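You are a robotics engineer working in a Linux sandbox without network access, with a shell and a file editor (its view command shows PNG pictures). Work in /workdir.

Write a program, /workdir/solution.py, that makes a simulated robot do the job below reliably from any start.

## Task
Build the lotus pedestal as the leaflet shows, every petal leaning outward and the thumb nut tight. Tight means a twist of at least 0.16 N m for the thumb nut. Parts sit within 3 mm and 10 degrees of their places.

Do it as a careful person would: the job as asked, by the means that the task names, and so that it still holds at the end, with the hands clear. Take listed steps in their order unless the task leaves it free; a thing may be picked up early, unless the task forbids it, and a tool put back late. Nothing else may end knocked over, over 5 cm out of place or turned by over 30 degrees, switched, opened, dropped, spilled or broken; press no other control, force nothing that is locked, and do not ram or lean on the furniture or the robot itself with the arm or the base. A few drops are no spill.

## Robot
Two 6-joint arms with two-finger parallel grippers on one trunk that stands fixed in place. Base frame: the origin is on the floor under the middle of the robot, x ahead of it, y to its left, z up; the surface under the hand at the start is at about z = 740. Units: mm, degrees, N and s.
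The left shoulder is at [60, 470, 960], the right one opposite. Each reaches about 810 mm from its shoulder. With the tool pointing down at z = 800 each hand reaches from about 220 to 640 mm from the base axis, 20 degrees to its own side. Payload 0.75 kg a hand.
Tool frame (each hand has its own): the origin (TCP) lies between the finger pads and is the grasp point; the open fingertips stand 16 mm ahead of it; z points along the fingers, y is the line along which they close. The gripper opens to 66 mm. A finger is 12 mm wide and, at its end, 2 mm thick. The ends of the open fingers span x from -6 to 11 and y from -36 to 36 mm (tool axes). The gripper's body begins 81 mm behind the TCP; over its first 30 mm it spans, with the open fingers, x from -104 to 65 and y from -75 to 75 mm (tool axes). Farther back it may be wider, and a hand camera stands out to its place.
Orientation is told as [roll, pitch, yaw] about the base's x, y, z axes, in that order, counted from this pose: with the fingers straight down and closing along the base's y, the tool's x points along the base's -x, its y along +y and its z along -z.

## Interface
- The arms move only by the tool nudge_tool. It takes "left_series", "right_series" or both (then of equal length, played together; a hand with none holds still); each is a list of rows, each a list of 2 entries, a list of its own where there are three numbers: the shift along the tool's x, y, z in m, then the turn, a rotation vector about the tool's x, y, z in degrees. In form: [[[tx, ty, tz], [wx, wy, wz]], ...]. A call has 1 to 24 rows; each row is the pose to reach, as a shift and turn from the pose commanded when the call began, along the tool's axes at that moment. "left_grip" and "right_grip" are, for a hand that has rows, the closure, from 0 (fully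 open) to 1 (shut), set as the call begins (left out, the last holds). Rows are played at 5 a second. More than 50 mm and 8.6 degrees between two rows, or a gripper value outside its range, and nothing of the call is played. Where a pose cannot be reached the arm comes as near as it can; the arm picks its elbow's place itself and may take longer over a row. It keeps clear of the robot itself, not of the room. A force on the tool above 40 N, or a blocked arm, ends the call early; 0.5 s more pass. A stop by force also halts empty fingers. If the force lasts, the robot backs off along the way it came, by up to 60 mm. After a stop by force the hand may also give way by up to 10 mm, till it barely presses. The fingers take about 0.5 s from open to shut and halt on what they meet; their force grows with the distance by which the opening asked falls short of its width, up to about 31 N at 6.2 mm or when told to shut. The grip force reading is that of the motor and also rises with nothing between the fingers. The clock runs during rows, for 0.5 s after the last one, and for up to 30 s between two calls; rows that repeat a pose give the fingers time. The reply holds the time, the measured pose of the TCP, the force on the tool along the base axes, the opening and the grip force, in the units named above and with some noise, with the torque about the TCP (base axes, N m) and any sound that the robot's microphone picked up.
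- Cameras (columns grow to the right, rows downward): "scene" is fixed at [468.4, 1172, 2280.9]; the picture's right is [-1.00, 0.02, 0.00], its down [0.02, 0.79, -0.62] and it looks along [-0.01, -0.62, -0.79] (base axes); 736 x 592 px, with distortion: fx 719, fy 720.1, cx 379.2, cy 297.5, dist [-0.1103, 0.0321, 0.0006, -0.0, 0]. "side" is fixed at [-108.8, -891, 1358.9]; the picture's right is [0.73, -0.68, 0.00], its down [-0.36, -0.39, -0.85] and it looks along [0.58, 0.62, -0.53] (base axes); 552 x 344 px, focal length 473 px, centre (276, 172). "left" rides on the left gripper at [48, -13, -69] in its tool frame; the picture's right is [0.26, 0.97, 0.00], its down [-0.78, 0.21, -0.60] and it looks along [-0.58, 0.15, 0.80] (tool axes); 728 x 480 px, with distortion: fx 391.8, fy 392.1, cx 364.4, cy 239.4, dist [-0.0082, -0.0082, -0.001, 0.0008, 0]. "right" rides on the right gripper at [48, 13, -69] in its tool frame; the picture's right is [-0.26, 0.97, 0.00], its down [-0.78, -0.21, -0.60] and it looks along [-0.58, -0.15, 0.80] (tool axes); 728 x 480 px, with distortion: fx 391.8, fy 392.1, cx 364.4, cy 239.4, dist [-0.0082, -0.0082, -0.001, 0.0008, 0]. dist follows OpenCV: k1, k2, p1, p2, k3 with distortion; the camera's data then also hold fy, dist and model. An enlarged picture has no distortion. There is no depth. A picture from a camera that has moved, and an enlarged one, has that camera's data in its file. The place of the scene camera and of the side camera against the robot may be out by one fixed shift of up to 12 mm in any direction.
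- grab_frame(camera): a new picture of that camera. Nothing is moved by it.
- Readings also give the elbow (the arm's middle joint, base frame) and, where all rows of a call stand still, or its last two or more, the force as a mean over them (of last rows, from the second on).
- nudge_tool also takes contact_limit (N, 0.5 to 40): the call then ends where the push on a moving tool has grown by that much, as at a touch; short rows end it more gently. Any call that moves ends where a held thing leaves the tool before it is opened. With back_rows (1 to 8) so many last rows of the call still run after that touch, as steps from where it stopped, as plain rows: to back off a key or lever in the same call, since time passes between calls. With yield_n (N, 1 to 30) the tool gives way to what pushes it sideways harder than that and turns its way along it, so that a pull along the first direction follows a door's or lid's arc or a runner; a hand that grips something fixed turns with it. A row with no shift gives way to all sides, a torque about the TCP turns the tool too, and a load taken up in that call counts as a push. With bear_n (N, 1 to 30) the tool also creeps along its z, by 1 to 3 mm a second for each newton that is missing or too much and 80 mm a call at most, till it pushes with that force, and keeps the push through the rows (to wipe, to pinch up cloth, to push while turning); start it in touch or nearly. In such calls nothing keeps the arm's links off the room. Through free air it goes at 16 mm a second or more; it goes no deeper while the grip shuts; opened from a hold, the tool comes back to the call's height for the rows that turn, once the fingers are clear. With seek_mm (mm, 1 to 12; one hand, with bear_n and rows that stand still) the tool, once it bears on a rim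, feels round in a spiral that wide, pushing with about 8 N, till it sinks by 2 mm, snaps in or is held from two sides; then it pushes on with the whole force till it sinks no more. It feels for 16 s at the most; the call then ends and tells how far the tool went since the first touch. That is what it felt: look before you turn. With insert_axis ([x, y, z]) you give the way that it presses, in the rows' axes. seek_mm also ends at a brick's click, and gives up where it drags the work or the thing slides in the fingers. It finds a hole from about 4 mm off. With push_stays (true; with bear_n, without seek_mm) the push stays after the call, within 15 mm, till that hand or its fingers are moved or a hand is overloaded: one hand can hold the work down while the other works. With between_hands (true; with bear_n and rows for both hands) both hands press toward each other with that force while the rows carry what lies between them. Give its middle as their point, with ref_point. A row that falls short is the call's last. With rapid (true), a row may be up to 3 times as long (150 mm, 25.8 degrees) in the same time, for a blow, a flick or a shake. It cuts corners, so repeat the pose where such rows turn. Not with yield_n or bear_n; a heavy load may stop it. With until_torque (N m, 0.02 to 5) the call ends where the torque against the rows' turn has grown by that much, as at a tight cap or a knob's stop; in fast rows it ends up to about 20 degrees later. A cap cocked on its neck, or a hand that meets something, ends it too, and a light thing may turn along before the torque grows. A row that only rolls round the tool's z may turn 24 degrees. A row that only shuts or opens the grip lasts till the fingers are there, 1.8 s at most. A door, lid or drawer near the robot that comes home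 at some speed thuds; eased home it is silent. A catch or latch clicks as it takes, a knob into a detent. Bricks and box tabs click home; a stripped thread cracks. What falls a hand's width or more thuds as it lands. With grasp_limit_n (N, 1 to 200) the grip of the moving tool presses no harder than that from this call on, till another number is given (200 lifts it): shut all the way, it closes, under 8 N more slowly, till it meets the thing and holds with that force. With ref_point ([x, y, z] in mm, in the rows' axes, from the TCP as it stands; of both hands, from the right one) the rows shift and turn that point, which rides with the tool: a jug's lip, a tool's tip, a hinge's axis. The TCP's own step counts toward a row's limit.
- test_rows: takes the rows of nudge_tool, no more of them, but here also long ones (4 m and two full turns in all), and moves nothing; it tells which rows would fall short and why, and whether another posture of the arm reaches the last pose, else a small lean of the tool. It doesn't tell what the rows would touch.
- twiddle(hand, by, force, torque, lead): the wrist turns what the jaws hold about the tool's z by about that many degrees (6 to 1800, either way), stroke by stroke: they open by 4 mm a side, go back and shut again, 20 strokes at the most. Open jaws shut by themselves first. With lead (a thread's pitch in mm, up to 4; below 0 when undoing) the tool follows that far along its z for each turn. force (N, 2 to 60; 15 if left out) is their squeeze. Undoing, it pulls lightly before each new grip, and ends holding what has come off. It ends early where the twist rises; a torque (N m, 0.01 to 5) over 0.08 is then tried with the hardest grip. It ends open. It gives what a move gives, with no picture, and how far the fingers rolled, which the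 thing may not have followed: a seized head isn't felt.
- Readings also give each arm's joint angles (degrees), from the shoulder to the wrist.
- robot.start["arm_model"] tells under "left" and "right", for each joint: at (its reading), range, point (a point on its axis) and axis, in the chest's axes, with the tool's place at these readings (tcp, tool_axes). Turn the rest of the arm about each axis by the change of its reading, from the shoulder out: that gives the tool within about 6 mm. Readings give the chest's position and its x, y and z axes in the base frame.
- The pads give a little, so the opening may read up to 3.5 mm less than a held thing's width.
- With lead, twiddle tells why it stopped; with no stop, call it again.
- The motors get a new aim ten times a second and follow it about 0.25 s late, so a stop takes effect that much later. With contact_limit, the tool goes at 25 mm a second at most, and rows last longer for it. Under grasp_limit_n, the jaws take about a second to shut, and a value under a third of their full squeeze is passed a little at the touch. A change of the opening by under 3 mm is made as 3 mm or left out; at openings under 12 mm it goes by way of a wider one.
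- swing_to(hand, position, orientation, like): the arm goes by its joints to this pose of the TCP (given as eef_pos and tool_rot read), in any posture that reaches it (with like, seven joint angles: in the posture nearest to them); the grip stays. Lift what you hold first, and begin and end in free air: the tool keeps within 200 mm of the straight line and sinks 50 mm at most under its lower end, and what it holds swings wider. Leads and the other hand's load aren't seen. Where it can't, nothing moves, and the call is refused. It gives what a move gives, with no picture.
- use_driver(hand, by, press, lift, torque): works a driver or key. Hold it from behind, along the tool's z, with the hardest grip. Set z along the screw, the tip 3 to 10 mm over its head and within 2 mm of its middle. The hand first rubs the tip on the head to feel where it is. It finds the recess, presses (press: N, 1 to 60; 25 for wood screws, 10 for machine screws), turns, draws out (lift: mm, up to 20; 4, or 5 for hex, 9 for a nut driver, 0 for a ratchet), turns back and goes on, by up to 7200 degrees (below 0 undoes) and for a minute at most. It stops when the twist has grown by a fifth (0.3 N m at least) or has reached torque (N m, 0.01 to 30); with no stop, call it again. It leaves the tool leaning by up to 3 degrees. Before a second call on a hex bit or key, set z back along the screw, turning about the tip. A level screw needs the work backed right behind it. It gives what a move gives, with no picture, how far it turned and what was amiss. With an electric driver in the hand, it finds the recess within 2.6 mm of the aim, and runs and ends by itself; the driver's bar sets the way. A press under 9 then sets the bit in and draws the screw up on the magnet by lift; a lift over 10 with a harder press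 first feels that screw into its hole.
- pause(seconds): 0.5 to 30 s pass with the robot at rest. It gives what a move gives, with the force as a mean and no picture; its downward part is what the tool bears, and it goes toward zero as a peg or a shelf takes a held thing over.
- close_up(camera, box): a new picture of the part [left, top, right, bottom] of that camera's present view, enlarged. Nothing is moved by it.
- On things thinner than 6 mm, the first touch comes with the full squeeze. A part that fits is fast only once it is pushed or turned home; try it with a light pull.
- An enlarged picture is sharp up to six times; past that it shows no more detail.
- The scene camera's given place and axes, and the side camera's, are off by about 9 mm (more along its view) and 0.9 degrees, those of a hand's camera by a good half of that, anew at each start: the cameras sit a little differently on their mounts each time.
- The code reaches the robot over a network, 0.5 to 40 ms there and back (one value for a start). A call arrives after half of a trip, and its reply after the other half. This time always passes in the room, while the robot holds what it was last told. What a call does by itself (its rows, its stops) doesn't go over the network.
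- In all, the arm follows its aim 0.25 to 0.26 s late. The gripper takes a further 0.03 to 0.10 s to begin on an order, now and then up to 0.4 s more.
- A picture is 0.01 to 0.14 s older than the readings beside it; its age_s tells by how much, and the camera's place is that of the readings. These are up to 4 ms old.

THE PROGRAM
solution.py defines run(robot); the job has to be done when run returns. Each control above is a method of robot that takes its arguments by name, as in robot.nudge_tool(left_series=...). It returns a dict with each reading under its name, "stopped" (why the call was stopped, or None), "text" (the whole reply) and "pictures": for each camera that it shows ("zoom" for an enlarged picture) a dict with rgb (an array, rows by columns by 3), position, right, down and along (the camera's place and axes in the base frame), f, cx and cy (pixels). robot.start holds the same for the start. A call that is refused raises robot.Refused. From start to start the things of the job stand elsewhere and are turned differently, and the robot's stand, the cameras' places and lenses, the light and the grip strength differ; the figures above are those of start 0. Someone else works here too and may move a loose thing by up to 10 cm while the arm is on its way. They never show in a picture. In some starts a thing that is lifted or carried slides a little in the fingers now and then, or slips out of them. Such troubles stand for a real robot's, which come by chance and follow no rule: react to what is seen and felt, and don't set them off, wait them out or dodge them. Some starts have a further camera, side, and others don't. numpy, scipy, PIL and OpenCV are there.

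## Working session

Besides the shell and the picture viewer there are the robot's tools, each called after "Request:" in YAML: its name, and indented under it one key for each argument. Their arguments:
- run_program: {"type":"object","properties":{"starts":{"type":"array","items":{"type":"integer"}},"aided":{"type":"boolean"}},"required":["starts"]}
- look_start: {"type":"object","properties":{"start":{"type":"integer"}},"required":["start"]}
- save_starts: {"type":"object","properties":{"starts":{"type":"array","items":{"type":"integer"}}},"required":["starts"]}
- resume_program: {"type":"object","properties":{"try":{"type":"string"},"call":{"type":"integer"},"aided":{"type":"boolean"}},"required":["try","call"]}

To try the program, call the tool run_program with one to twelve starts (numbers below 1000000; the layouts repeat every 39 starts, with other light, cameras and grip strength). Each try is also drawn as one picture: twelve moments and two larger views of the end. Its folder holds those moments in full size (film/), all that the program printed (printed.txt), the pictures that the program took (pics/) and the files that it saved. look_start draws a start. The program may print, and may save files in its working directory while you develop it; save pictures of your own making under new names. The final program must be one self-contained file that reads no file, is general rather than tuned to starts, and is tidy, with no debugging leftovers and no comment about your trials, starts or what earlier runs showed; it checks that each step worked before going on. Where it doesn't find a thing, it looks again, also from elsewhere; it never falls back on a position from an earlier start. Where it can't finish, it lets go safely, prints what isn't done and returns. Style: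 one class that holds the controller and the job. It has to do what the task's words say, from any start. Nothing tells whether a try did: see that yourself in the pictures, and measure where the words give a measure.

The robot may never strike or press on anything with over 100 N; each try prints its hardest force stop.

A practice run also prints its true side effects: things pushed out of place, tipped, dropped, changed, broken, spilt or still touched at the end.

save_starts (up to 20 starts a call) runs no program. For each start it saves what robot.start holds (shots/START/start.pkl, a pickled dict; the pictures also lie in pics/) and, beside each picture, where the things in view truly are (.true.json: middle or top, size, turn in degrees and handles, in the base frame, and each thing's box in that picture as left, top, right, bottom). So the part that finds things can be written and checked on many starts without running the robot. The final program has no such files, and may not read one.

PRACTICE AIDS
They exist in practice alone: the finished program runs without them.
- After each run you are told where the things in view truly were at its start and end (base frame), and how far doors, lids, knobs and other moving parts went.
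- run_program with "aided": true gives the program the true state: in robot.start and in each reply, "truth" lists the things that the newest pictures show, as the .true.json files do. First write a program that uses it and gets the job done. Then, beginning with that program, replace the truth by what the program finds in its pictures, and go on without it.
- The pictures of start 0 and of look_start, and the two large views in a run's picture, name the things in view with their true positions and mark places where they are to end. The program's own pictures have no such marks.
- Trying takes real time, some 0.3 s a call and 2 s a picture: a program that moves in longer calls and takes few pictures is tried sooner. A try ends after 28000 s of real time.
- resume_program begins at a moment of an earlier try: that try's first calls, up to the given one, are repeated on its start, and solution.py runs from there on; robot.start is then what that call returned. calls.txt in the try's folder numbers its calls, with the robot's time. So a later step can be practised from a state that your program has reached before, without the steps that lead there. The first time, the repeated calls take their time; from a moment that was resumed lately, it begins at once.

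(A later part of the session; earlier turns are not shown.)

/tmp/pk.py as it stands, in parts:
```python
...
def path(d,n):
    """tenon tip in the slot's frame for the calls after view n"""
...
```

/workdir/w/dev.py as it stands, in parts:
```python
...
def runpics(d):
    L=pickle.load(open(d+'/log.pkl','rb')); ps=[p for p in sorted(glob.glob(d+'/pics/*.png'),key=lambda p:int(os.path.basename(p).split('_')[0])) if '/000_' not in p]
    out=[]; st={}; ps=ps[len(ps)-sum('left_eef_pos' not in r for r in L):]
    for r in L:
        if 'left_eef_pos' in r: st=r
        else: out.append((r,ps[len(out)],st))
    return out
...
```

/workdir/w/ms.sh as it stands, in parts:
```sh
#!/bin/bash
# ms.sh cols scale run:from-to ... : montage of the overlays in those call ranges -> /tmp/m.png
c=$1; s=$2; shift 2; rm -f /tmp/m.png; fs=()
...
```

Request:
run_program:
  starts: [39,40,41,42,43,44,45,46,47,48,49,50]

```text
start 39: the program ran to its end; ended at 1597 s after 1060 calls; force stops 0; side effects: none; picture: runs/036_start39/film.png
truly, at the start (base frame, mm): pedestal base middle [421.0, -48.0, 844.0], turned 85.0 degrees; petal skirt middle [459.0, 117.0, 755.0], turned -80.0 degrees; ribbed bead middle [318.0, 150.0, 751.0], turned -112.0 degrees; flower plate middle [428.0, -215.0, 748.0], turned -106.0 degrees; wide petal ring middle [460.0, -337.0, 754.0], turned 94.0 degrees; narrow petal ring middle [389.0, 254.0, 753.0], turned 179.0 degrees; stamen collar middle [325.0, -241.0, 746.0], turned -163.0 degrees; seed pod middle [642.0, -602.0, 757.0], turned -84.0 degrees; large petal middle [717.0, 191.0, 746.0], turned -80.0 degrees; large petal middle [727.0, 292.0, 773.0], turned 22.0 degrees; large petal middle [385.0, 415.0, 746.0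], turned 79.0 degrees; large petal middle [492.0, 269.0, 746.0], turned -12.0 degrees; large petal middle [720.0, 379.0, 746.0], turned -79.0 degrees; large petal middle [506.0, 475.0, 746.0], turned 54.0 degrees; small petal middle [598.0, -334.0, 777.0], turned -172.0 degrees; small petal middle [462.0, -551.0, 746.0], turned -101.0 degrees
truly, at the end (base frame, mm): pedestal base middle [393.0, -85.0, 844.0], turned -66.0 degrees; petal skirt middle [392.0, -86.0, 781.0], turned 97.0 degrees; ribbed bead middle [393.0, -84.0, 807.0], turned 16.0 degrees; flower plate middle [394.0, -85.0, 826.0], turned 43.0 degrees; wide petal ring middle [394.0, -85.0, 849.0], turned -66.0 degrees; narrow petal ring middle [393.0, -85.0, 876.0], turned 57.0 degrees; stamen collar middle [393.0, -85.0, 895.0], turned 137.0 degrees; seed pod middle [393.0, -85.0, 917.0], turned -49.0 degrees; large petal middle [361.0, -130.0, 872.0], turned -126.0 degrees; large petal middle [449.0, -91.0, 872.0], turned -6.0 degrees; large petal middle [426.0, -40.0, 872.0], turned 54.0 degrees; large petal middle [416.0, -136.0, 872.0], turned -66.0 degrees; large petal middle [339.0, -79.0, 872.0], turned 174.0 degrees; large petal middle [372.0, -34.0, 872.0], turned 114.0 degrees; small petal middle [360.0, -102.0, 896.0], turned -153.0 degrees; small petal middle [427.0, -68.0, 896.0], turned 27.0 degrees
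Setback at 365 s: the large petal missed its slot.
Setback at 665 s: the large petal slipped.
Setback at 813 s: the large petal isn't where it was.
Setback at 1410 s: the thumb nut isn't seen in the jaws.
Built; the thumb nut took 0.29 N m.

start 40: the program ran to its end; ended at 1749 s after 1182 calls; force stops 0; side effects: none; picture: runs/036_start40/film.png
truly, at the start (base frame, mm): pedestal base middle [390.0, 21.0, 844.0], turned -82.0 degrees; petal skirt middle [469.0, 263.0, 755.0], turned 95.0 degrees; ribbed bead middle [345.0, 282.0, 751.0], turned -124.0 degrees; flower plate middle [471.0, -141.0, 748.0], turned -89.0 degrees; wide petal ring middle [452.0, -293.0, 754.0], turned -88.0 degrees; narrow petal ring middle [361.0, 182.0, 753.0], turned 175.0 degrees; stamen collar middle [399.0, -430.0, 746.0], turned -173.0 degrees; seed pod middle [541.0, -507.0, 757.0], turned 174.0 degrees; large petal middle [721.0, 389.0, 746.0], turned -83.0 degrees; large petal middle [566.0, 538.0, 746.0], turned 13.0 degrees; large petal middle [385.0, 414.0, 746.0], turned 27.0 degrees; large petal middle [466.0, 401.0, 746.0], turned -94.0 degrees; large petal middle [707.0, 307.0, 746.0], turned 80.0 degrees; large petal middle [377.0, 509.0, 746.0], turned -97.0 degrees; small petal middle [528.0, -264.0, 746.0], turned 105.0 degrees; small petal middle [368.0, -209.0, 746.0], turned -104.0 degrees
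truly, at the end (base frame, mm): pedestal base middle [396.0, -75.0, 844.0], turned 49.0 degrees; petal skirt middle [397.0, -74.0, 781.0], turned 173.0 degrees; ribbed bead middle [396.0, -75.0, 807.0], turned 79.0 degrees; flower plate middle [396.0, -74.0, 826.0], turned 85.0 degrees; wide petal ring middle [396.0, -75.0, 849.0], turned 106.0 degrees; narrow petal ring middle [396.0, -75.0, 876.0], turned 112.0 degrees; stamen collar middle [396.0, -75.0, 895.0], turned 161.0 degrees; seed pod middle [396.0, -75.0, 917.0], turned -146.0 degrees; large petal middle [381.0, -21.0, 872.0], turned 106.0 degrees; large petal middle [411.0, -128.0, 872.0], turned -74.0 degrees; large petal middle [434.0, -35.0, 872.0], turned 46.0 degrees; large petal middle [357.0, -114.0, 872.0], turned -134.0 degrees; large petal middle [342.0, -61.0, 872.0], turned 166.0 degrees; large petal middle [450.0, -88.0, 872.0], turned -14.0 degrees; small petal middle [390.0, -112.0, 896.0], turned -98.0 degrees; small petal middle [431.0, -60.0, 896.0], turned 22.0 degrees
Setback at 633 s: the large petal isn't where it was.
Setback at 897 s: the small petal isn't where it was.
Setback at 1306 s: the base can't be moved.
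Setback at 1311 s: the base can't be moved.
Setback at 1366 s: the small petal missed its slot.
Built; the thumb nut took 0.30 N m.

start 41: the program ran to its end; ended at 1944 s after 1264 calls; force stops 0; side effects: none; picture: runs/036_start41/film.png
truly, at the start (base frame, mm): pedestal base middle [400.0, -90.0, 844.0], turned -60.0 degrees; petal skirt middle [400.0, 85.0, 755.0], turned -90.0 degrees; ribbed bead middle [404.0, 204.0, 751.0], turned 157.0 degrees; flower plate middle [400.0, -267.0, 748.0], turned -82.0 degrees; wide petal ring middle [415.0, -382.0, 754.0], turned -92.0 degrees; narrow petal ring middle [290.0, 133.0, 753.0], turned -77.0 degrees; stamen collar middle [300.0, -360.0, 746.0], turned -40.0 degrees; seed pod middle [587.0, -589.0, 757.0], turned 107.0 degrees; large petal middle [530.0, 429.0, 746.0], turned 0.0 degrees; large petal middle [662.0, 222.0, 746.0], turned -101.0 degrees; large petal middle [524.0, 174.0, 781.0], turned 180.0 degrees; large petal middle [461.0, 323.0, 746.0], turned 8.0 degrees; large petal middle [664.0, 305.0, 746.0], turned -144.0 degrees; large petal middle [350.0, 380.0, 746.0], turned -124.0 degrees; small petal middle [310.0, -516.0, 746.0], turned 18.0 degrees; small petal middle [444.0, -535.0, 746.0], turned 24.0 degrees
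truly, at the end (base frame, mm): pedestal base middle [357.0, -82.0, 844.0], turned -63.0 degrees; petal skirt middle [357.0, -82.0, 781.0], turned -135.0 degrees; ribbed bead middle [357.0, -82.0, 807.0], turned 4.0 degrees; flower plate middle [357.0, -83.0, 826.0], turned 26.0 degrees; wide petal ring middle [357.0, -82.0, 849.0], turned -3.0 degrees; narrow petal ring middle [357.0, -82.0, 876.0], turned -120.0 degrees; stamen collar middle [357.0, -82.0, 895.0], turned 161.0 degrees; seed pod middle [357.0, -81.0, 917.0], turned -161.0 degrees; large petal middle [327.0, -128.0, 872.0], turned -123.0 degrees; large petal middle [413.0, -86.0, 872.0], turned -3.0 degrees; large petal middle [388.0, -36.0, 872.0], turned 57.0 degrees; large petal middle [302.0, -79.0, 872.0], turned 177.0 degrees; large petal middle [333.0, -32.0, 872.0], turned 117.0 degrees; large petal middle [383.0, -131.0, 872.0], turned -63.0 degrees; small petal middle [390.0, -100.0, 896.0], turned -30.0 degrees; small petal middle [389.0, -63.0, 896.0], turned 30.0 degrees
Setback at 313 s: the grip on the large petal failed.
Setback at 338 s: the large petal slipped.
Setback at 545 s: the large petal isn't where it was.
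Setback at 591 s: can't reach the large petal.
Setback at 601 s: can't reach the large petal.
Setback at 1007 s: the narrow petal ring isn't seen in the jaws.
Setback at 1030 s: the stamen collar isn't where it was.
Setback at 1800 s: the thumb nut doesn't get tight.
Built; the thumb nut took 0.28 N m.

start 42: the program ran to its end; ended at 1820 s after 1161 calls; force stops 0; side effects: none; picture: runs/036_start42/film.png
truly, at the start (base frame, mm): pedestal base middle [368.0, 69.0, 844.0], turned 72.0 degrees; petal skirt middle [313.0, 301.0, 755.0], turned 88.0 degrees; ribbed bead middle [308.0, 444.0, 751.0], turned -25.0 degrees; flower plate middle [418.0, -106.0, 748.0], turned -92.0 degrees; wide petal ring middle [440.0, -299.0, 754.0], turned 176.0 degrees; narrow petal ring middle [432.0, 412.0, 753.0], turned 162.0 degrees; stamen collar middle [317.0, -127.0, 746.0], turned -140.0 degrees; seed pod middle [449.0, -419.0, 757.0], turned 155.0 degrees; large petal middle [507.0, 534.0, 746.0], turned -11.0 degrees; large petal middle [397.0, 595.0, 746.0], turned 89.0 degrees; large petal middle [413.0, 269.0, 746.0], turned 105.0 degrees; large petal middle [665.0, 502.0, 746.0], turned -49.0 degrees; large petal middle [665.0, 390.0, 746.0], turned -133.0 degrees; large petal middle [594.0, 324.0, 781.0], turned 180.0 degrees; small petal middle [361.0, -202.0, 746.0], turned 155.0 degrees; small petal middle [321.0, -456.0, 746.0], turned -150.0 degrees
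truly, at the end (base frame, mm): pedestal base middle [360.0, -23.0, 844.0], turned 22.0 degrees; petal skirt middle [360.0, -23.0, 781.0], turned -62.0 degrees; ribbed bead middle [360.0, -22.0, 807.0], turned 127.0 degrees; flower plate middle [359.0, -23.0, 826.0], turned -164.0 degrees; wide petal ring middle [360.0, -22.0, 849.0], turned 83.0 degrees; narrow petal ring middle [360.0, -23.0, 876.0], turned -156.0 degrees; stamen collar middle [360.0, -22.0, 895.0], turned -176.0 degrees; seed pod middle [360.0, -22.0, 917.0], turned 132.0 degrees; large petal middle [367.0, 32.0, 872.0], turned 83.0 degrees; large petal middle [309.0, -44.0, 872.0], turned -157.0 degrees; large petal middle [316.0, 11.0, 872.0], turned 143.0 degrees; large petal middle [353.0, -77.0, 872.0], turned -97.0 degrees; large petal middle [404.0, -56.0, 872.0], turned -37.0 degrees; large petal middle [411.0, -1.0, 872.0], turned 23.0 degrees; small petal middle [345.0, 12.0, 896.0], turned 114.0 degrees; small petal middle [323.0, -19.0, 896.0], turned 174.0 degrees
Setback at 585 s: the large petal slipped.
Setback at 761 s: the large petal slipped.
Setback at 850 s: the large petal slipped.
Setback at 1059 s: the grip on the small petal failed.
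Setback at 1486 s: the hands don't meet.
Built; the thumb nut took 0.25 N m.

start 43: the program ran to its end; ended at 1666 s after 1086 calls; force stops 0; side effects: none; picture: runs/036_start43/film.png
truly, at the start (base frame, mm): pedestal base middle [450.0, 10.0, 844.0], turned -60.0 degrees; petal skirt middle [413.0, 210.0, 755.0], turned -124.0 degrees; ribbed bead middle [373.0, 356.0, 751.0], turned -19.0 degrees; flower plate middle [471.0, -170.0, 748.0], turned -93.0 degrees; wide petal ring middle [468.0, -303.0, 754.0], turned -74.0 degrees; narrow petal ring middle [425.0, 523.0, 753.0], turned -67.0 degrees; stamen collar middle [367.0, -148.0, 746.0], turned -98.0 degrees; seed pod middle [438.0, -422.0, 757.0], turned 137.0 degrees; large petal middle [499.0, 398.0, 746.0], turned 27.0 degrees; large petal middle [542.0, 534.0, 746.0], turned 180.0 degrees; large petal middle [573.0, 274.0, 781.0], turned -180.0 degrees; large petal middle [634.0, 522.0, 746.0], turned 165.0 degrees; large petal middle [711.0, 415.0, 746.0], turned -100.0 degrees; large petal middle [711.0, 288.0, 746.0], turned 44.0 degrees; small petal middle [350.0, -279.0, 746.0], turned -8.0 degrees; small petal middle [701.0, -306.0, 746.0], turned -105.0 degrees
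truly, at the end (base frame, mm): pedestal base middle [389.0, -34.0, 844.0], turned 29.0 degrees; petal skirt middle [390.0, -35.0, 781.0], turned -98.0 degrees; ribbed bead middle [390.0, -34.0, 807.0], turned -64.0 degrees; flower plate middle [390.0, -34.0, 826.0], turned -26.0 degrees; wide petal ring middle [390.0, -34.0, 849.0], turned -34.0 degrees; narrow petal ring middle [389.0, -34.0, 876.0], turned -27.0 degrees; stamen collar middle [390.0, -34.0, 895.0], turned 105.0 degrees; seed pod middle [390.0, -34.0, 917.0], turned 144.0 degrees; large petal middle [340.0, -59.0, 872.0], turned -154.0 degrees; large petal middle [436.0, -65.0, 872.0], turned -34.0 degrees; large petal middle [343.0, -3.0, 872.0], turned 146.0 degrees; large petal middle [386.0, -89.0, 872.0], turned -94.0 degrees; large petal middle [393.0, 21.0, 872.0], turned 86.0 degrees; large petal middle [439.0, -10.0, 872.0], turned 26.0 degrees; small petal middle [372.0, -68.0, 896.0], turned -117.0 degrees; small petal middle [406.0, -1.0, 896.0], turned 63.0 degrees
Setback at 416 s: the large petal isn't where it was.
Built; the thumb nut took 0.25 N m.

start 44: the program ran to its end; ended at 2341 s after 1410 calls; force stops 0; side effects: none; picture: runs/036_start44/film.png
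truly, at the start (base frame, mm): pedestal base middle [462.0, 65.0, 844.0], turned -110.0 degrees; petal skirt middle [456.0, 240.0, 755.0], turned -179.0 degrees; ribbed bead middle [702.0, 596.0, 751.0], turned 71.0 degrees; flower plate middle [519.0, -116.0, 748.0], turned -84.0 degrees; wide petal ring middle [507.0, -231.0, 754.0], turned -87.0 degrees; narrow petal ring middle [455.0, 404.0, 753.0], turned 10.0 degrees; stamen collar middle [383.0, -354.0, 746.0], turned -60.0 degrees; seed pod middle [474.0, -357.0, 757.0], turned -111.0 degrees; large petal middle [549.0, 450.0, 746.0], turned -128.0 degrees; large petal middle [427.0, 491.0, 746.0], turned -91.0 degrees; large petal middle [585.0, 327.0, 781.0], turned 174.0 degrees; large petal middle [733.0, 488.0, 746.0], turned -88.0 degrees; large petal middle [520.0, 561.0, 746.0], turned -74.0 degrees; large petal middle [780.0, 369.0, 774.0], turned 17.0 degrees; small petal middle [419.0, -93.0, 746.0], turned 130.0 degrees; small petal middle [770.0, -402.0, 746.0], turned 77.0 degrees
truly, at the end (base frame, mm): pedestal base middle [433.0, -92.0, 844.0], turned 160.0 degrees; petal skirt middle [434.0, -91.0, 781.0], turned -56.0 degrees; ribbed bead middle [433.0, -91.0, 807.0], turned -88.0 degrees; flower plate middle [433.0, -91.0, 826.0], turned -110.0 degrees; wide petal ring middle [432.0, -91.0, 849.0], turned -80.0 degrees; narrow petal ring middle [432.0, -91.0, 876.0], turned 102.0 degrees; stamen collar middle [432.0, -91.0, 895.0], turned -168.0 degrees; seed pod middle [432.0, -91.0, 917.0], turned -76.0 degrees; large petal middle [380.0, -72.0, 872.0], turned 160.0 degrees; large petal middle [390.0, -127.0, 872.0], turned -140.0 degrees; large petal middle [442.0, -146.0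, 872.0], turned -80.0 degrees; large petal middle [484.0, -110.0, 872.0], turned -20.0 degrees; large petal middle [423.0, -37.0, 872.0], turned 100.0 degrees; large petal middle [475.0, -55.0, 872.0], turned 40.0 degrees; small petal middle [396.0, -98.0, 896.0], turned -168.0 degrees; small petal middle [408.0, -63.0, 896.0], turned 132.0 degrees
Setback at 337 s: the grip on the large petal failed.
Setback at 358 s: the grip on the large petal failed.
Setback at 446 s: the grip on the large petal failed.
Setback at 464 s: the large petal isn't where it was.
Setback at 622 s: the large petal isn't down in its slot.
Setback at 763 s: the large petal isn't where it was.
Setback at 1336 s: the grip on the small petal failed.
Setback at 1638 s: the small petal isn't where it was.
Setback at 1672 s: the small petal isn't where it was.
Setback at 1706 s: the small petal isn't where it was.
Setback at 1766 s: the small petal slipped.
Setback at 1842 s: the small petal slipped.
Setback at 1919 s: the grip on the small petal failed.
Built; the thumb nut took 0.26 N m.

start 45: the program ran to its end; ended at 1934 s after 1239 calls; force stops 0; side effects: none; picture: runs/036_start45/film.png
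truly, at the start (base frame, mm): pedestal base middle [451.0, 45.0, 844.0], turned -92.0 degrees; petal skirt middle [441.0, 200.0, 755.0], turned 87.0 degrees; ribbed bead middle [769.0, 426.0, 751.0], turned 175.0 degrees; flower plate middle [507.0, -151.0, 748.0], turned -88.0 degrees; wide petal ring middle [499.0, -306.0, 754.0], turned 164.0 degrees; narrow petal ring middle [412.0, 363.0, 753.0], turned 153.0 degrees; stamen collar middle [394.0, -390.0, 746.0], turned 36.0 degrees; seed pod middle [402.0, -190.0, 757.0], turned -94.0 degrees; large petal middle [641.0, 496.0, 746.0], turned -22.0 degrees; large petal middle [530.0, 347.0, 746.0], turned 0.0 degrees; large petal middle [607.0, 235.0, 754.0], turned -53.0 degrees; large petal middle [666.0, 575.0, 746.0], turned -3.0 degrees; large petal middle [532.0, 459.0, 746.0], turned -35.0 degrees; large petal middle [757.0, 309.0, 746.0], turned 90.0 degrees; small petal middle [764.0, -295.0, 746.0], turned -52.0 degrees; small petal middle [760.0, -385.0, 746.0], turned -138.0 degrees
truly, at the end (base frame, mm): pedestal base middle [417.0, -67.0, 844.0], turned 85.0 degrees; petal skirt middle [416.0, -67.0, 781.0], turned -154.0 degrees; ribbed bead middle [416.0, -67.0, 807.0], turned -30.0 degrees; flower plate middle [417.0, -66.0, 826.0], turned 43.0 degrees; wide petal ring middle [417.0, -67.0, 849.0], turned -96.0 degrees; narrow petal ring middle [417.0, -67.0, 876.0], turned -34.0 degrees; stamen collar middle [417.0, -67.0, 895.0], turned 74.0 degrees; seed pod middle [417.0, -66.0, 917.0], turned -133.0 degrees; large petal middle [462.0, -99.0, 872.0], turned -36.0 degrees; large petal middle [423.0, -12.0, 872.0], turned 84.0 degrees; large petal middle [372.0, -34.0, 872.0],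 turned 144.0 degrees; large petal middle [411.0, -122.0, 872.0], turned -96.0 degrees; large petal middle [468.0, -44.0, 872.0], turned 24.0 degrees; large petal middle [366.0, -89.0, 872.0], turned -156.0 degrees; small petal middle [396.0, -98.0, 896.0], turned -124.0 degrees; small petal middle [434.0, -100.0, 896.0], turned -64.0 degrees
Setback at 160 s: the petal skirt isn't where it was.
Setback at 167 s: the petal skirt isn't where it was.
Built; the thumb nut took 0.26 N m.

start 46: the program ran to its end; ended at 1968 s after 1300 calls; force stops 0; side effects: none; picture: runs/036_start46/film.png
truly, at the start (base frame, mm): pedestal base middle [363.0, -12.0, 844.0], turned -92.0 degrees; petal skirt middle [392.0, 178.0, 755.0], turned -92.0 degrees; ribbed bead middle [437.0, 284.0, 751.0], turned -178.0 degrees; flower plate middle [401.0, -168.0, 748.0], turned -110.0 degrees; wide petal ring middle [429.0, -320.0, 754.0], turned -87.0 degrees; narrow petal ring middle [406.0, 514.0, 753.0], turned 60.0 degrees; stamen collar middle [317.0, -302.0, 746.0], turned -109.0 degrees; seed pod middle [415.0, -492.0, 757.0], turned -94.0 degrees; large petal middle [655.0, 320.0, 746.0], turned 150.0 degrees; large petal middle [304.0, 222.0, 746.0], turned 0.0 degrees; large petal middle [514.0, 268.0, 781.0], turned -177.0 degrees; large petal middle [337.0, 358.0, 746.0], turned -91.0 degrees; large petal middle [552.0, 532.0, 746.0], turned 170.0 degrees; large petal middle [672.0, 450.0, 746.0], turned 82.0 degrees; small petal middle [417.0, -396.0, 746.0], turned 131.0 degrees; small petal middle [651.0, -361.0, 746.0], turned 73.0 degrees
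truly, at the end (base frame, mm): pedestal base middle [332.0, -8.0, 844.0], turned -153.0 degrees; petal skirt middle [333.0, -8.0, 781.0], turned 52.0 degrees; ribbed bead middle [332.0, -7.0, 807.0], turned 146.0 degrees; flower plate middle [333.0, -7.0, 826.0], turned -129.0 degrees; wide petal ring middle [333.0, -8.0, 849.0], turned -32.0 degrees; narrow petal ring middle [333.0, -8.0, 876.0], turned -153.0 degrees; stamen collar middle [333.0, -7.0, 895.0], turned 129.0 degrees; seed pod middle [332.0, -7.0, 917.0], turned -166.0 degrees; large petal middle [379.0, -37.0, 872.0], turned -32.0 degrees; large petal middle [284.0, -34.0, 872.0], turned -152.0 degrees; large petal middle [335.0, 48.0, 872.0], turned 88.0 degrees; large petal middle [331.0, -63.0, 872.0], turned -92.0 degrees; large petal middle [286.0, 22.0, 872.0], turned 148.0 degrees; large petal middle [382.0, 19.0, 872.0], turned 28.0 degrees; small petal middle [295.0, -5.0, 896.0], turned 177.0 degrees; small petal middle [353.0, 24.0, 896.0], turned 57.0 degrees
Setback at 216 s: the ribbed bead isn't where it was.
Setback at 226 s: the ribbed bead isn't where it was.
Setback at 458 s: the large petal slipped.
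Setback at 1242 s: the grip on the small petal failed.
Setback at 1333 s: the grip on the small petal failed.
Setback at 1342 s: the small petal isn't where it was.
Setback at 1414 s: the small petal slipped.
Setback at 1518 s: the small petal missed its slot.
Setback at 1678 s: the thumb nut doesn't go over the stud.
Built; the thumb nut took 0.27 N m.

start 47: the program ran to its end; ended at 1606 s after 1057 calls; force stops 0; side effects: none; picture: runs/036_start47/film.png
truly, at the start (base frame, mm): pedestal base middle [450.0, 60.0, 844.0], turned -60.0 degrees; petal skirt middle [476.0, 237.0, 755.0], turned -89.0 degrees; ribbed bead middle [369.0, 360.0, 751.0], turned 80.0 degrees; flower plate middle [460.0, -110.0, 748.0], turned -90.0 degrees; wide petal ring middle [460.0, -240.0, 754.0], turned -90.0 degrees; narrow petal ring middle [456.0, 541.0, 753.0], turned -31.0 degrees; stamen collar middle [576.0, -423.0, 746.0], turned 170.0 degrees; seed pod middle [468.0, -357.0, 757.0], turned 169.0 degrees; large petal middle [430.0, 447.0, 746.0], turned 6.0 degrees; large petal middle [447.0, 333.0, 746.0], turned -112.0 degrees; large petal middle [574.0, 324.0, 781.0], turned 180.0 degrees; large petal middle [606.0, 624.0, 746.0], turned -165.0 degrees; large petal middle [731.0, 327.0, 774.0], turned -26.0 degrees; large petal middle [539.0, 525.0, 746.0], turned -161.0 degrees; small petal middle [370.0, -140.0, 746.0], turned 44.0 degrees; small petal middle [541.0, -335.0, 763.0], turned 105.0 degrees
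truly, at the end (base frame, mm): pedestal base middle [391.0, -62.0, 844.0], turned -13.0 degrees; petal skirt middle [390.0, -61.0, 781.0], turned -66.0 degrees; ribbed bead middle [391.0, -62.0, 807.0], turned -4.0 degrees; flower plate middle [391.0, -62.0, 826.0], turned -96.0 degrees; wide petal ring middle [391.0, -62.0, 849.0], turned 104.0 degrees; narrow petal ring middle [391.0, -62.0, 876.0], turned 51.0 degrees; stamen collar middle [392.0, -62.0, 895.0], turned 81.0 degrees; seed pod middle [391.0, -62.0, 917.0], turned 176.0 degrees; large petal middle [404.0, -116.0, 872.0], turned -76.0 degrees; large petal middle [350.0, -100.0, 872.0], turned -136.0 degrees; large petal middle [444.0, -77.0, 872.0], turned -16.0 degrees; large petal middle [431.0, -24.0, 872.0], turned 44.0 degrees; large petal middle [378.0, -8.0, 872.0], turned 104.0 degrees; large petal middle [338.0, -46.0, 872.0], turned 164.0 degrees; small petal middle [356.0, -75.0, 896.0], turned -159.0 degrees; small petal middle [385.0, -99.0, 896.0], turned -99.0 degrees
Setback at 439 s: the large petal isn't where it was.
Setback at 784 s: the grip on the small petal failed.
Built; the thumb nut took 0.25 N m.

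start 48: the program ran to its end; ended at 1857 s after 1181 calls; force stops 0; side effects: none; picture: runs/036_start48/film.png
truly, at the start (base frame, mm): pedestal base middle [403.0, -37.0, 844.0], turned 75.0 degrees; petal skirt middle [450.0, 135.0, 755.0], turned -90.0 degrees; ribbed bead middle [386.0, 251.0, 751.0], turned 80.0 degrees; flower plate middle [442.0, -202.0, 748.0], turned -82.0 degrees; wide petal ring middle [447.0, -338.0, 754.0], turned -98.0 degrees; narrow petal ring middle [486.0, 467.0, 753.0], turned -70.0 degrees; stamen collar middle [424.0, -562.0, 746.0], turned 100.0 degrees; seed pod middle [486.0, -452.0, 757.0], turned 128.0 degrees; large petal middle [574.0, 518.0, 746.0], turned 127.0 degrees; large petal middle [488.0, 259.0, 746.0], turned 36.0 degrees; large petal middle [574.0, 224.0, 781.0], turned 180.0 degrees; large petal middle [710.0, 323.0, 746.0], turned -103.0 degrees; large petal middle [495.0, 373.0, 746.0], turned 109.0 degrees; large petal middle [644.0, 224.0, 781.0], turned 180.0 degrees; small petal middle [590.0, -538.0, 746.0], turned 7.0 degrees; small petal middle [374.0, -501.0, 746.0], turned -180.0 degrees
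truly, at the end (base frame, mm): pedestal base middle [374.0, -35.0, 844.0], turned -7.0 degrees; petal skirt middle [375.0, -36.0, 781.0], turned 143.0 degrees; ribbed bead middle [375.0, -36.0, 807.0], turned 62.0 degrees; flower plate middle [375.0, -35.0, 826.0], turned -86.0 degrees; wide petal ring middle [374.0, -35.0, 849.0], turned -66.0 degrees; narrow petal ring middle [374.0, -36.0, 876.0], turned -65.0 degrees; stamen collar middle [374.0, -36.0, 895.0], turned -81.0 degrees; seed pod middle [374.0, -36.0, 917.0], turned 33.0 degrees; large petal middle [352.0, 15.0, 872.0], turned 114.0 degrees; large petal middle [341.0, -80.0, 872.0], turned -126.0 degrees; large petal middle [407.0, 9.0, 872.0], turned 54.0 degrees; large petal middle [396.0, -86.0, 872.0], turned -66.0 degrees; large petal middle [319.0, -29.0, 872.0], turned 174.0 degrees; large petal middle [429.0, -41.0, 872.0], turned -7.0 degrees; small petal middle [343.0, -14.0, 896.0], turned 145.0 degrees; small petal middle [340.0, -52.0, 896.0], turned -155.0 degrees
Setback at 396 s: the large petal isn't where it was.
Setback at 573 s: the large petal isn't where it was.
Setback at 669 s: the large petal isn't where it was.
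Setback at 847 s: the grip on the small petal failed.
Setback at 868 s: the grip on the small petal failed.
Setback at 884 s: the small petal isn't where it was.
Setback at 1197 s: can't get a look at the small petal.
Setback at 1562 s: no way to the thumb nut.
Built; the thumb nut took 0.29 N m.

start 49: the program ran to its end; ended at 1849 s after 1207 calls; force stops 0; side effects: none; picture: runs/036_start49/film.png
truly, at the start (base frame, mm): pedestal base middle [441.0, -41.0, 844.0], turned -63.0 degrees; petal skirt middle [450.0, 135.0, 755.0], turned -90.0 degrees; ribbed bead middle [338.0, 170.0, 751.0], turned 63.0 degrees; flower plate middle [470.0, -259.0, 748.0], turned 165.0 degrees; wide petal ring middle [367.0, -496.0, 754.0], turned 0.0 degrees; narrow petal ring middle [406.0, 354.0, 753.0], turned 32.0 degrees; stamen collar middle [365.0, -330.0, 746.0], turned 127.0 degrees; seed pod middle [474.0, -449.0, 757.0], turned -73.0 degrees; large petal middle [568.0, 502.0, 746.0], turned 129.0 degrees; large petal middle [547.0, 246.0, 762.0], turned 14.0 degrees; large petal middle [716.0, 354.0, 746.0], turned -80.0 degrees; large petal middle [648.0, 493.0, 746.0], turned 155.0 degrees; large petal middle [422.0, 468.0, 746.0], turned -169.0 degrees; large petal middle [720.0, 258.0, 746.0], turned 63.0 degrees; small petal middle [652.0, -532.0, 746.0], turned -45.0 degrees; small petal middle [597.0, -290.0, 746.0], turned 163.0 degrees
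truly, at the end (base frame, mm): pedestal base middle [406.0, -71.0, 844.0], turned -60.0 degrees; petal skirt middle [405.0, -72.0, 781.0], turned -132.0 degrees; ribbed bead middle [406.0, -71.0, 807.0], turned -18.0 degrees; flower plate middle [406.0, -71.0, 826.0], turned 149.0 degrees; wide petal ring middle [406.0, -71.0, 849.0], turned -60.0 degrees; narrow petal ring middle [406.0, -71.0, 876.0], turned 62.0 degrees; stamen collar middle [406.0, -71.0, 895.0], turned -98.0 degrees; seed pod middle [406.0, -72.0, 917.0], turned -117.0 degrees; large petal middle [379.0, -23.0, 872.0], turned 120.0 degrees; large petal middle [461.0, -72.0, 872.0], turned 0.0 degrees; large petal middle [434.0, -24.0, 872.0], turned 60.0 degrees; large petal middle [351.0, -71.0, 872.0], turned 180.0 degrees; large petal middle [378.0, -119.0, 872.0], turned -120.0 degrees; large petal middle [434.0, -119.0, 872.0], turned -60.0 degrees; small petal middle [373.0, -54.0, 896.0], turned 152.0 degrees; small petal middle [405.0, -34.0, 896.0], turned 92.0 degrees
Setback at 696 s: the large petal isn't where it was.
Setback at 822 s: the large petal isn't seen in the jaws.
Setback at 985 s: the small petal missed its slot.
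Setback at 1242 s: no way to the small petal.
Setback at 1255 s: no way to the small petal.
Setback at 1268 s: no way to the small petal.
Setback at 1282 s: no way to the small petal.
Setback at 1298 s: no way to the small petal.
Built; the thumb nut took 0.27 N m.

start 50: the program ran to its end; ended at 1588 s after 1022 calls; force stops 0; side effects: none; picture: runs/036_start50/film.png
truly, at the start (base frame, mm): pedestal base middle [397.0, 9.0, 844.0], turned -58.0 degrees; petal skirt middle [343.0, 214.0, 755.0], turned 67.0 degrees; ribbed bead middle [298.0, 335.0, 751.0], turned -87.0 degrees; flower plate middle [410.0, -160.0, 748.0], turned -90.0 degrees; wide petal ring middle [308.0, -304.0, 754.0], turned -96.0 degrees; narrow petal ring middle [434.0, 403.0, 753.0], turned -18.0 degrees; stamen collar middle [415.0, -241.0, 746.0], turned -163.0 degrees; seed pod middle [552.0, -485.0, 757.0], turned -162.0 degrees; large petal middle [524.0, 436.0, 781.0], turned 180.0 degrees; large petal middle [453.0, 531.0, 746.0], turned -124.0 degrees; large petal middle [281.0, 428.0, 746.0], turned -180.0 degrees; large petal middle [629.0, 509.0, 746.0], turned 171.0 degrees; large petal middle [664.0, 342.0, 746.0], turned -49.0 degrees; large petal middle [594.0, 274.0, 781.0], turned 180.0 degrees; small petal middle [295.0, -159.0, 746.0], turned -1.0 degrees; small petal middle [406.0, -495.0, 746.0], turned -131.0 degrees
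truly, at the end (base frame, mm): pedestal base middle [340.0, -24.0, 844.0], turned 107.0 degrees; petal skirt middle [340.0, -25.0, 781.0], turned 10.0 degrees; ribbed bead middle [340.0, -24.0, 807.0], turned -55.0 degrees; flower plate middle [340.0, -24.0, 826.0], turned 41.0 degrees; wide petal ring middle [340.0, -24.0, 849.0], turned -13.0 degrees; narrow petal ring middle [340.0, -24.0, 876.0], turned 108.0 degrees; stamen collar middle [340.0, -24.0, 895.0], turned 72.0 degrees; seed pod middle [341.0, -23.0, 917.0], turned -123.0 degrees; large petal middle [302.0, -64.0, 872.0], turned -133.0 degrees; large petal middle [356.0, -77.0, 872.0], turned -73.0 degrees; large petal middle [378.0, 16.0, 872.0], turned 47.0 degrees; large petal middle [394.0, -37.0, 872.0], turned -13.0 degrees; large petal middle [324.0, 29.0, 872.0], turned 107.0 degrees; large petal middle [286.0, -11.0, 872.0], turned 167.0 degrees; small petal middle [312.0, 1.0, 896.0], turned 138.0 degrees; small petal middle [376.0, -12.0, 896.0], turned 18.0 degrees
Setback at 378 s: the large petal isn't where it was.
Setback at 486 s: the large petal jams in its rack.
Setback at 498 s: the large petal isn't where it was.
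Setback at 558 s: the large petal isn't where it was.
Built; the thumb nut took 0.30 N m.
```

```bash
cd /workdir && ls runs/036_start39 runs/036_start39/film; ls runs/036_start39/pics | grep png | sort -n | tail -5; cat > w/ends.py <<'E'
import sys,glob,os,cv2,numpy as np,json
ims=[]
for d in sorted(glob.glob(f'/workdir/runs/{sys.argv[1]}_start*'),key=lambda d:int(d.split('start')[1])):
    ps=sorted([p for p in glob.glob(d+'/pics/*.png') if 'zoom' in p],key=lambda p:int(os.path.basename(p).split('_')[0]))
    im=cv2.imread(ps[-1]); im=np.clip((im/255.)**0.7*255,0,255).astype(np.uint8); im=cv2.resize(im,(640,int(640*im.shape[0]/im.shape[1])))
    im=cv2.copyMakeBorder(im,0,max(0,424-im.shape[0]),0,0,0)[:424]
    cv2.putText(im,os.path.basename(d)+' '+os.path.basename(ps[-1]),(4,18),0,.6,(0,255,255),2); ims.append(im)
while len(ims)%3: ims.append(np.zeros_like(ims[0]))
cv2.imwrite('/tmp/m.png',np.vstack([np.hstack(ims[i:i+3]) for i in range(0,len(ims),3)]))
E
rm -f /tmp/m.png; python3 w/ends.py 036
```

```text
runs/036_start39:
calls.txt
film
film.png
pics
printed.txt
solution.py

runs/036_start39/film:
00_0s.png
01_54s.png
02_99s.png
03_177s.png
04_250s.png
05_390s.png
06_547s.png
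07_799s.png
08_936s.png
09_1160s.png
10_1359s.png
11_1597s.png
1109_left.png
1111_left.png
1114_left.png
1116_left.png
1118_left.png
```

View /tmp/m.png

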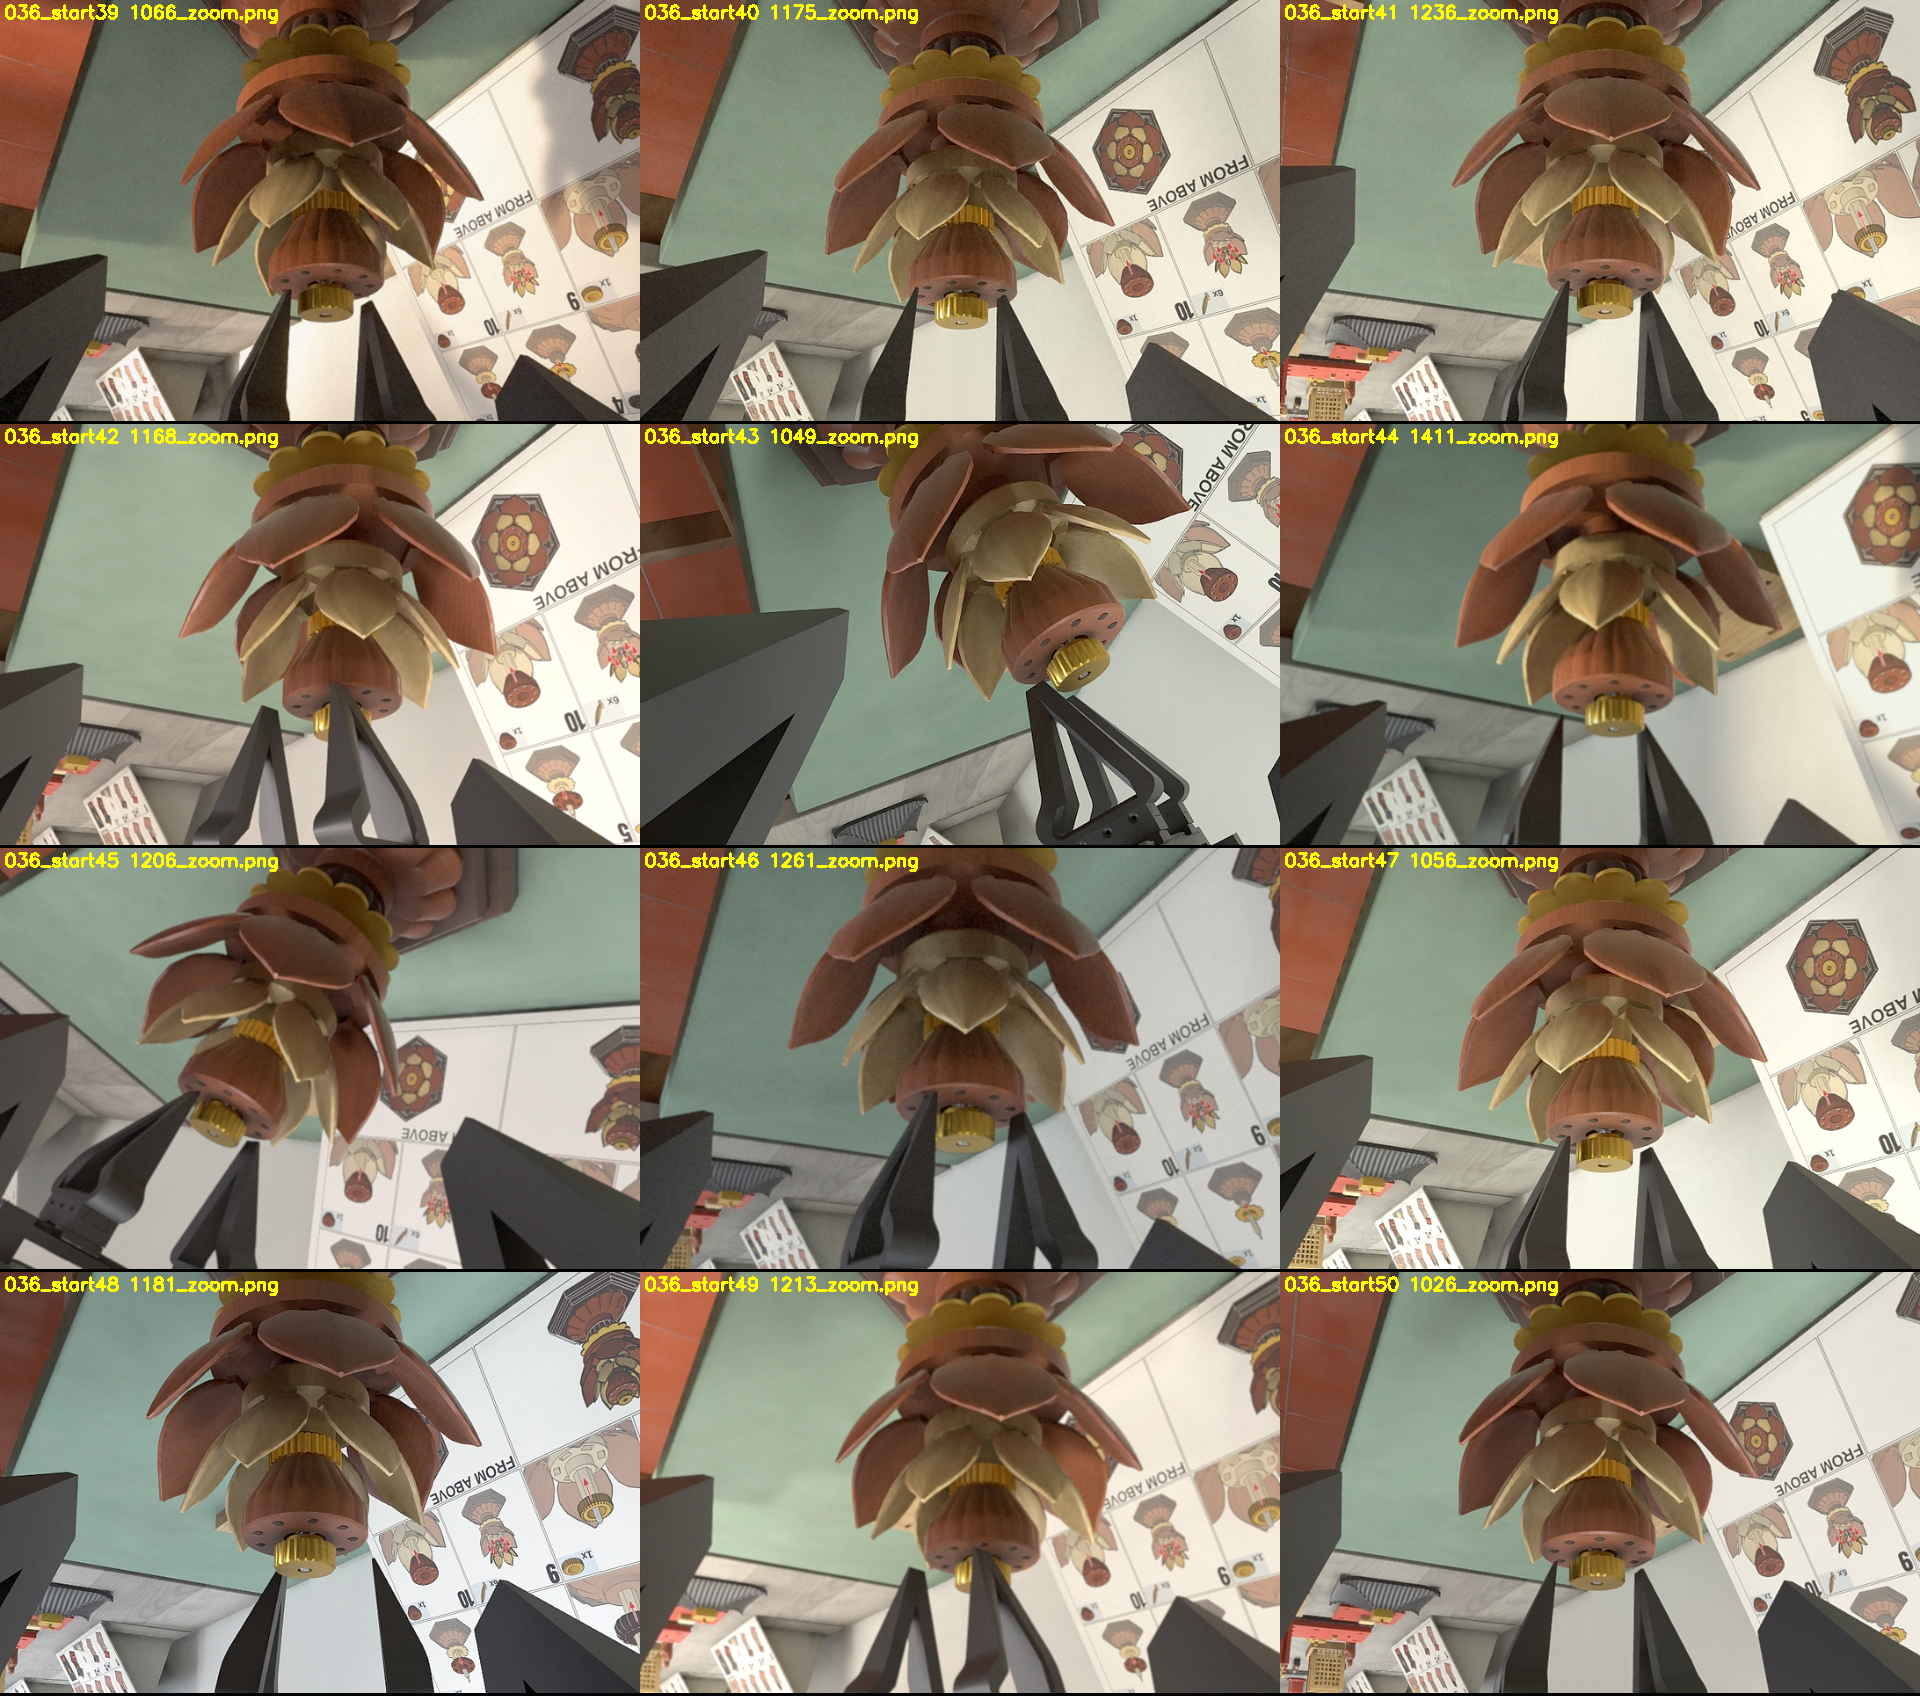

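```bash
cd /workdir && python3 - <<'E'
import glob,cv2,numpy as np,os
ims=[]
for d in sorted(glob.glob('/workdir/runs/036_start*')):
    im=cv2.imread(sorted(glob.glob(d+'/film/11_*'))[0]); print(im.shape,end=' ')
    im=cv2.resize(im,(640,int(640*im.shape[0]/im.shape[1])),interpolation=cv2.INTER_CUBIC)
    im=np.clip((im/255.)**0.7*255,0,255).astype(np.uint8)
    cv2.putText(im,os.path.basename(d),(4,18),0,.6,(0,255,255),2); ims.append(im)
cv2.imwrite('/tmp/m.png',np.vstack([np.hstack(ims[i:i+3]) for i in range(0,12,3)]))
E
```

```text
(400, 640, 3) (400, 640, 3) (400, 640, 3) (400, 640, 3) (400, 640, 3) (400, 640, 3) (400, 640, 3) (400, 640, 3) (400, 640, 3) (400, 640, 3) (400, 640, 3) (400, 640, 3) 
```

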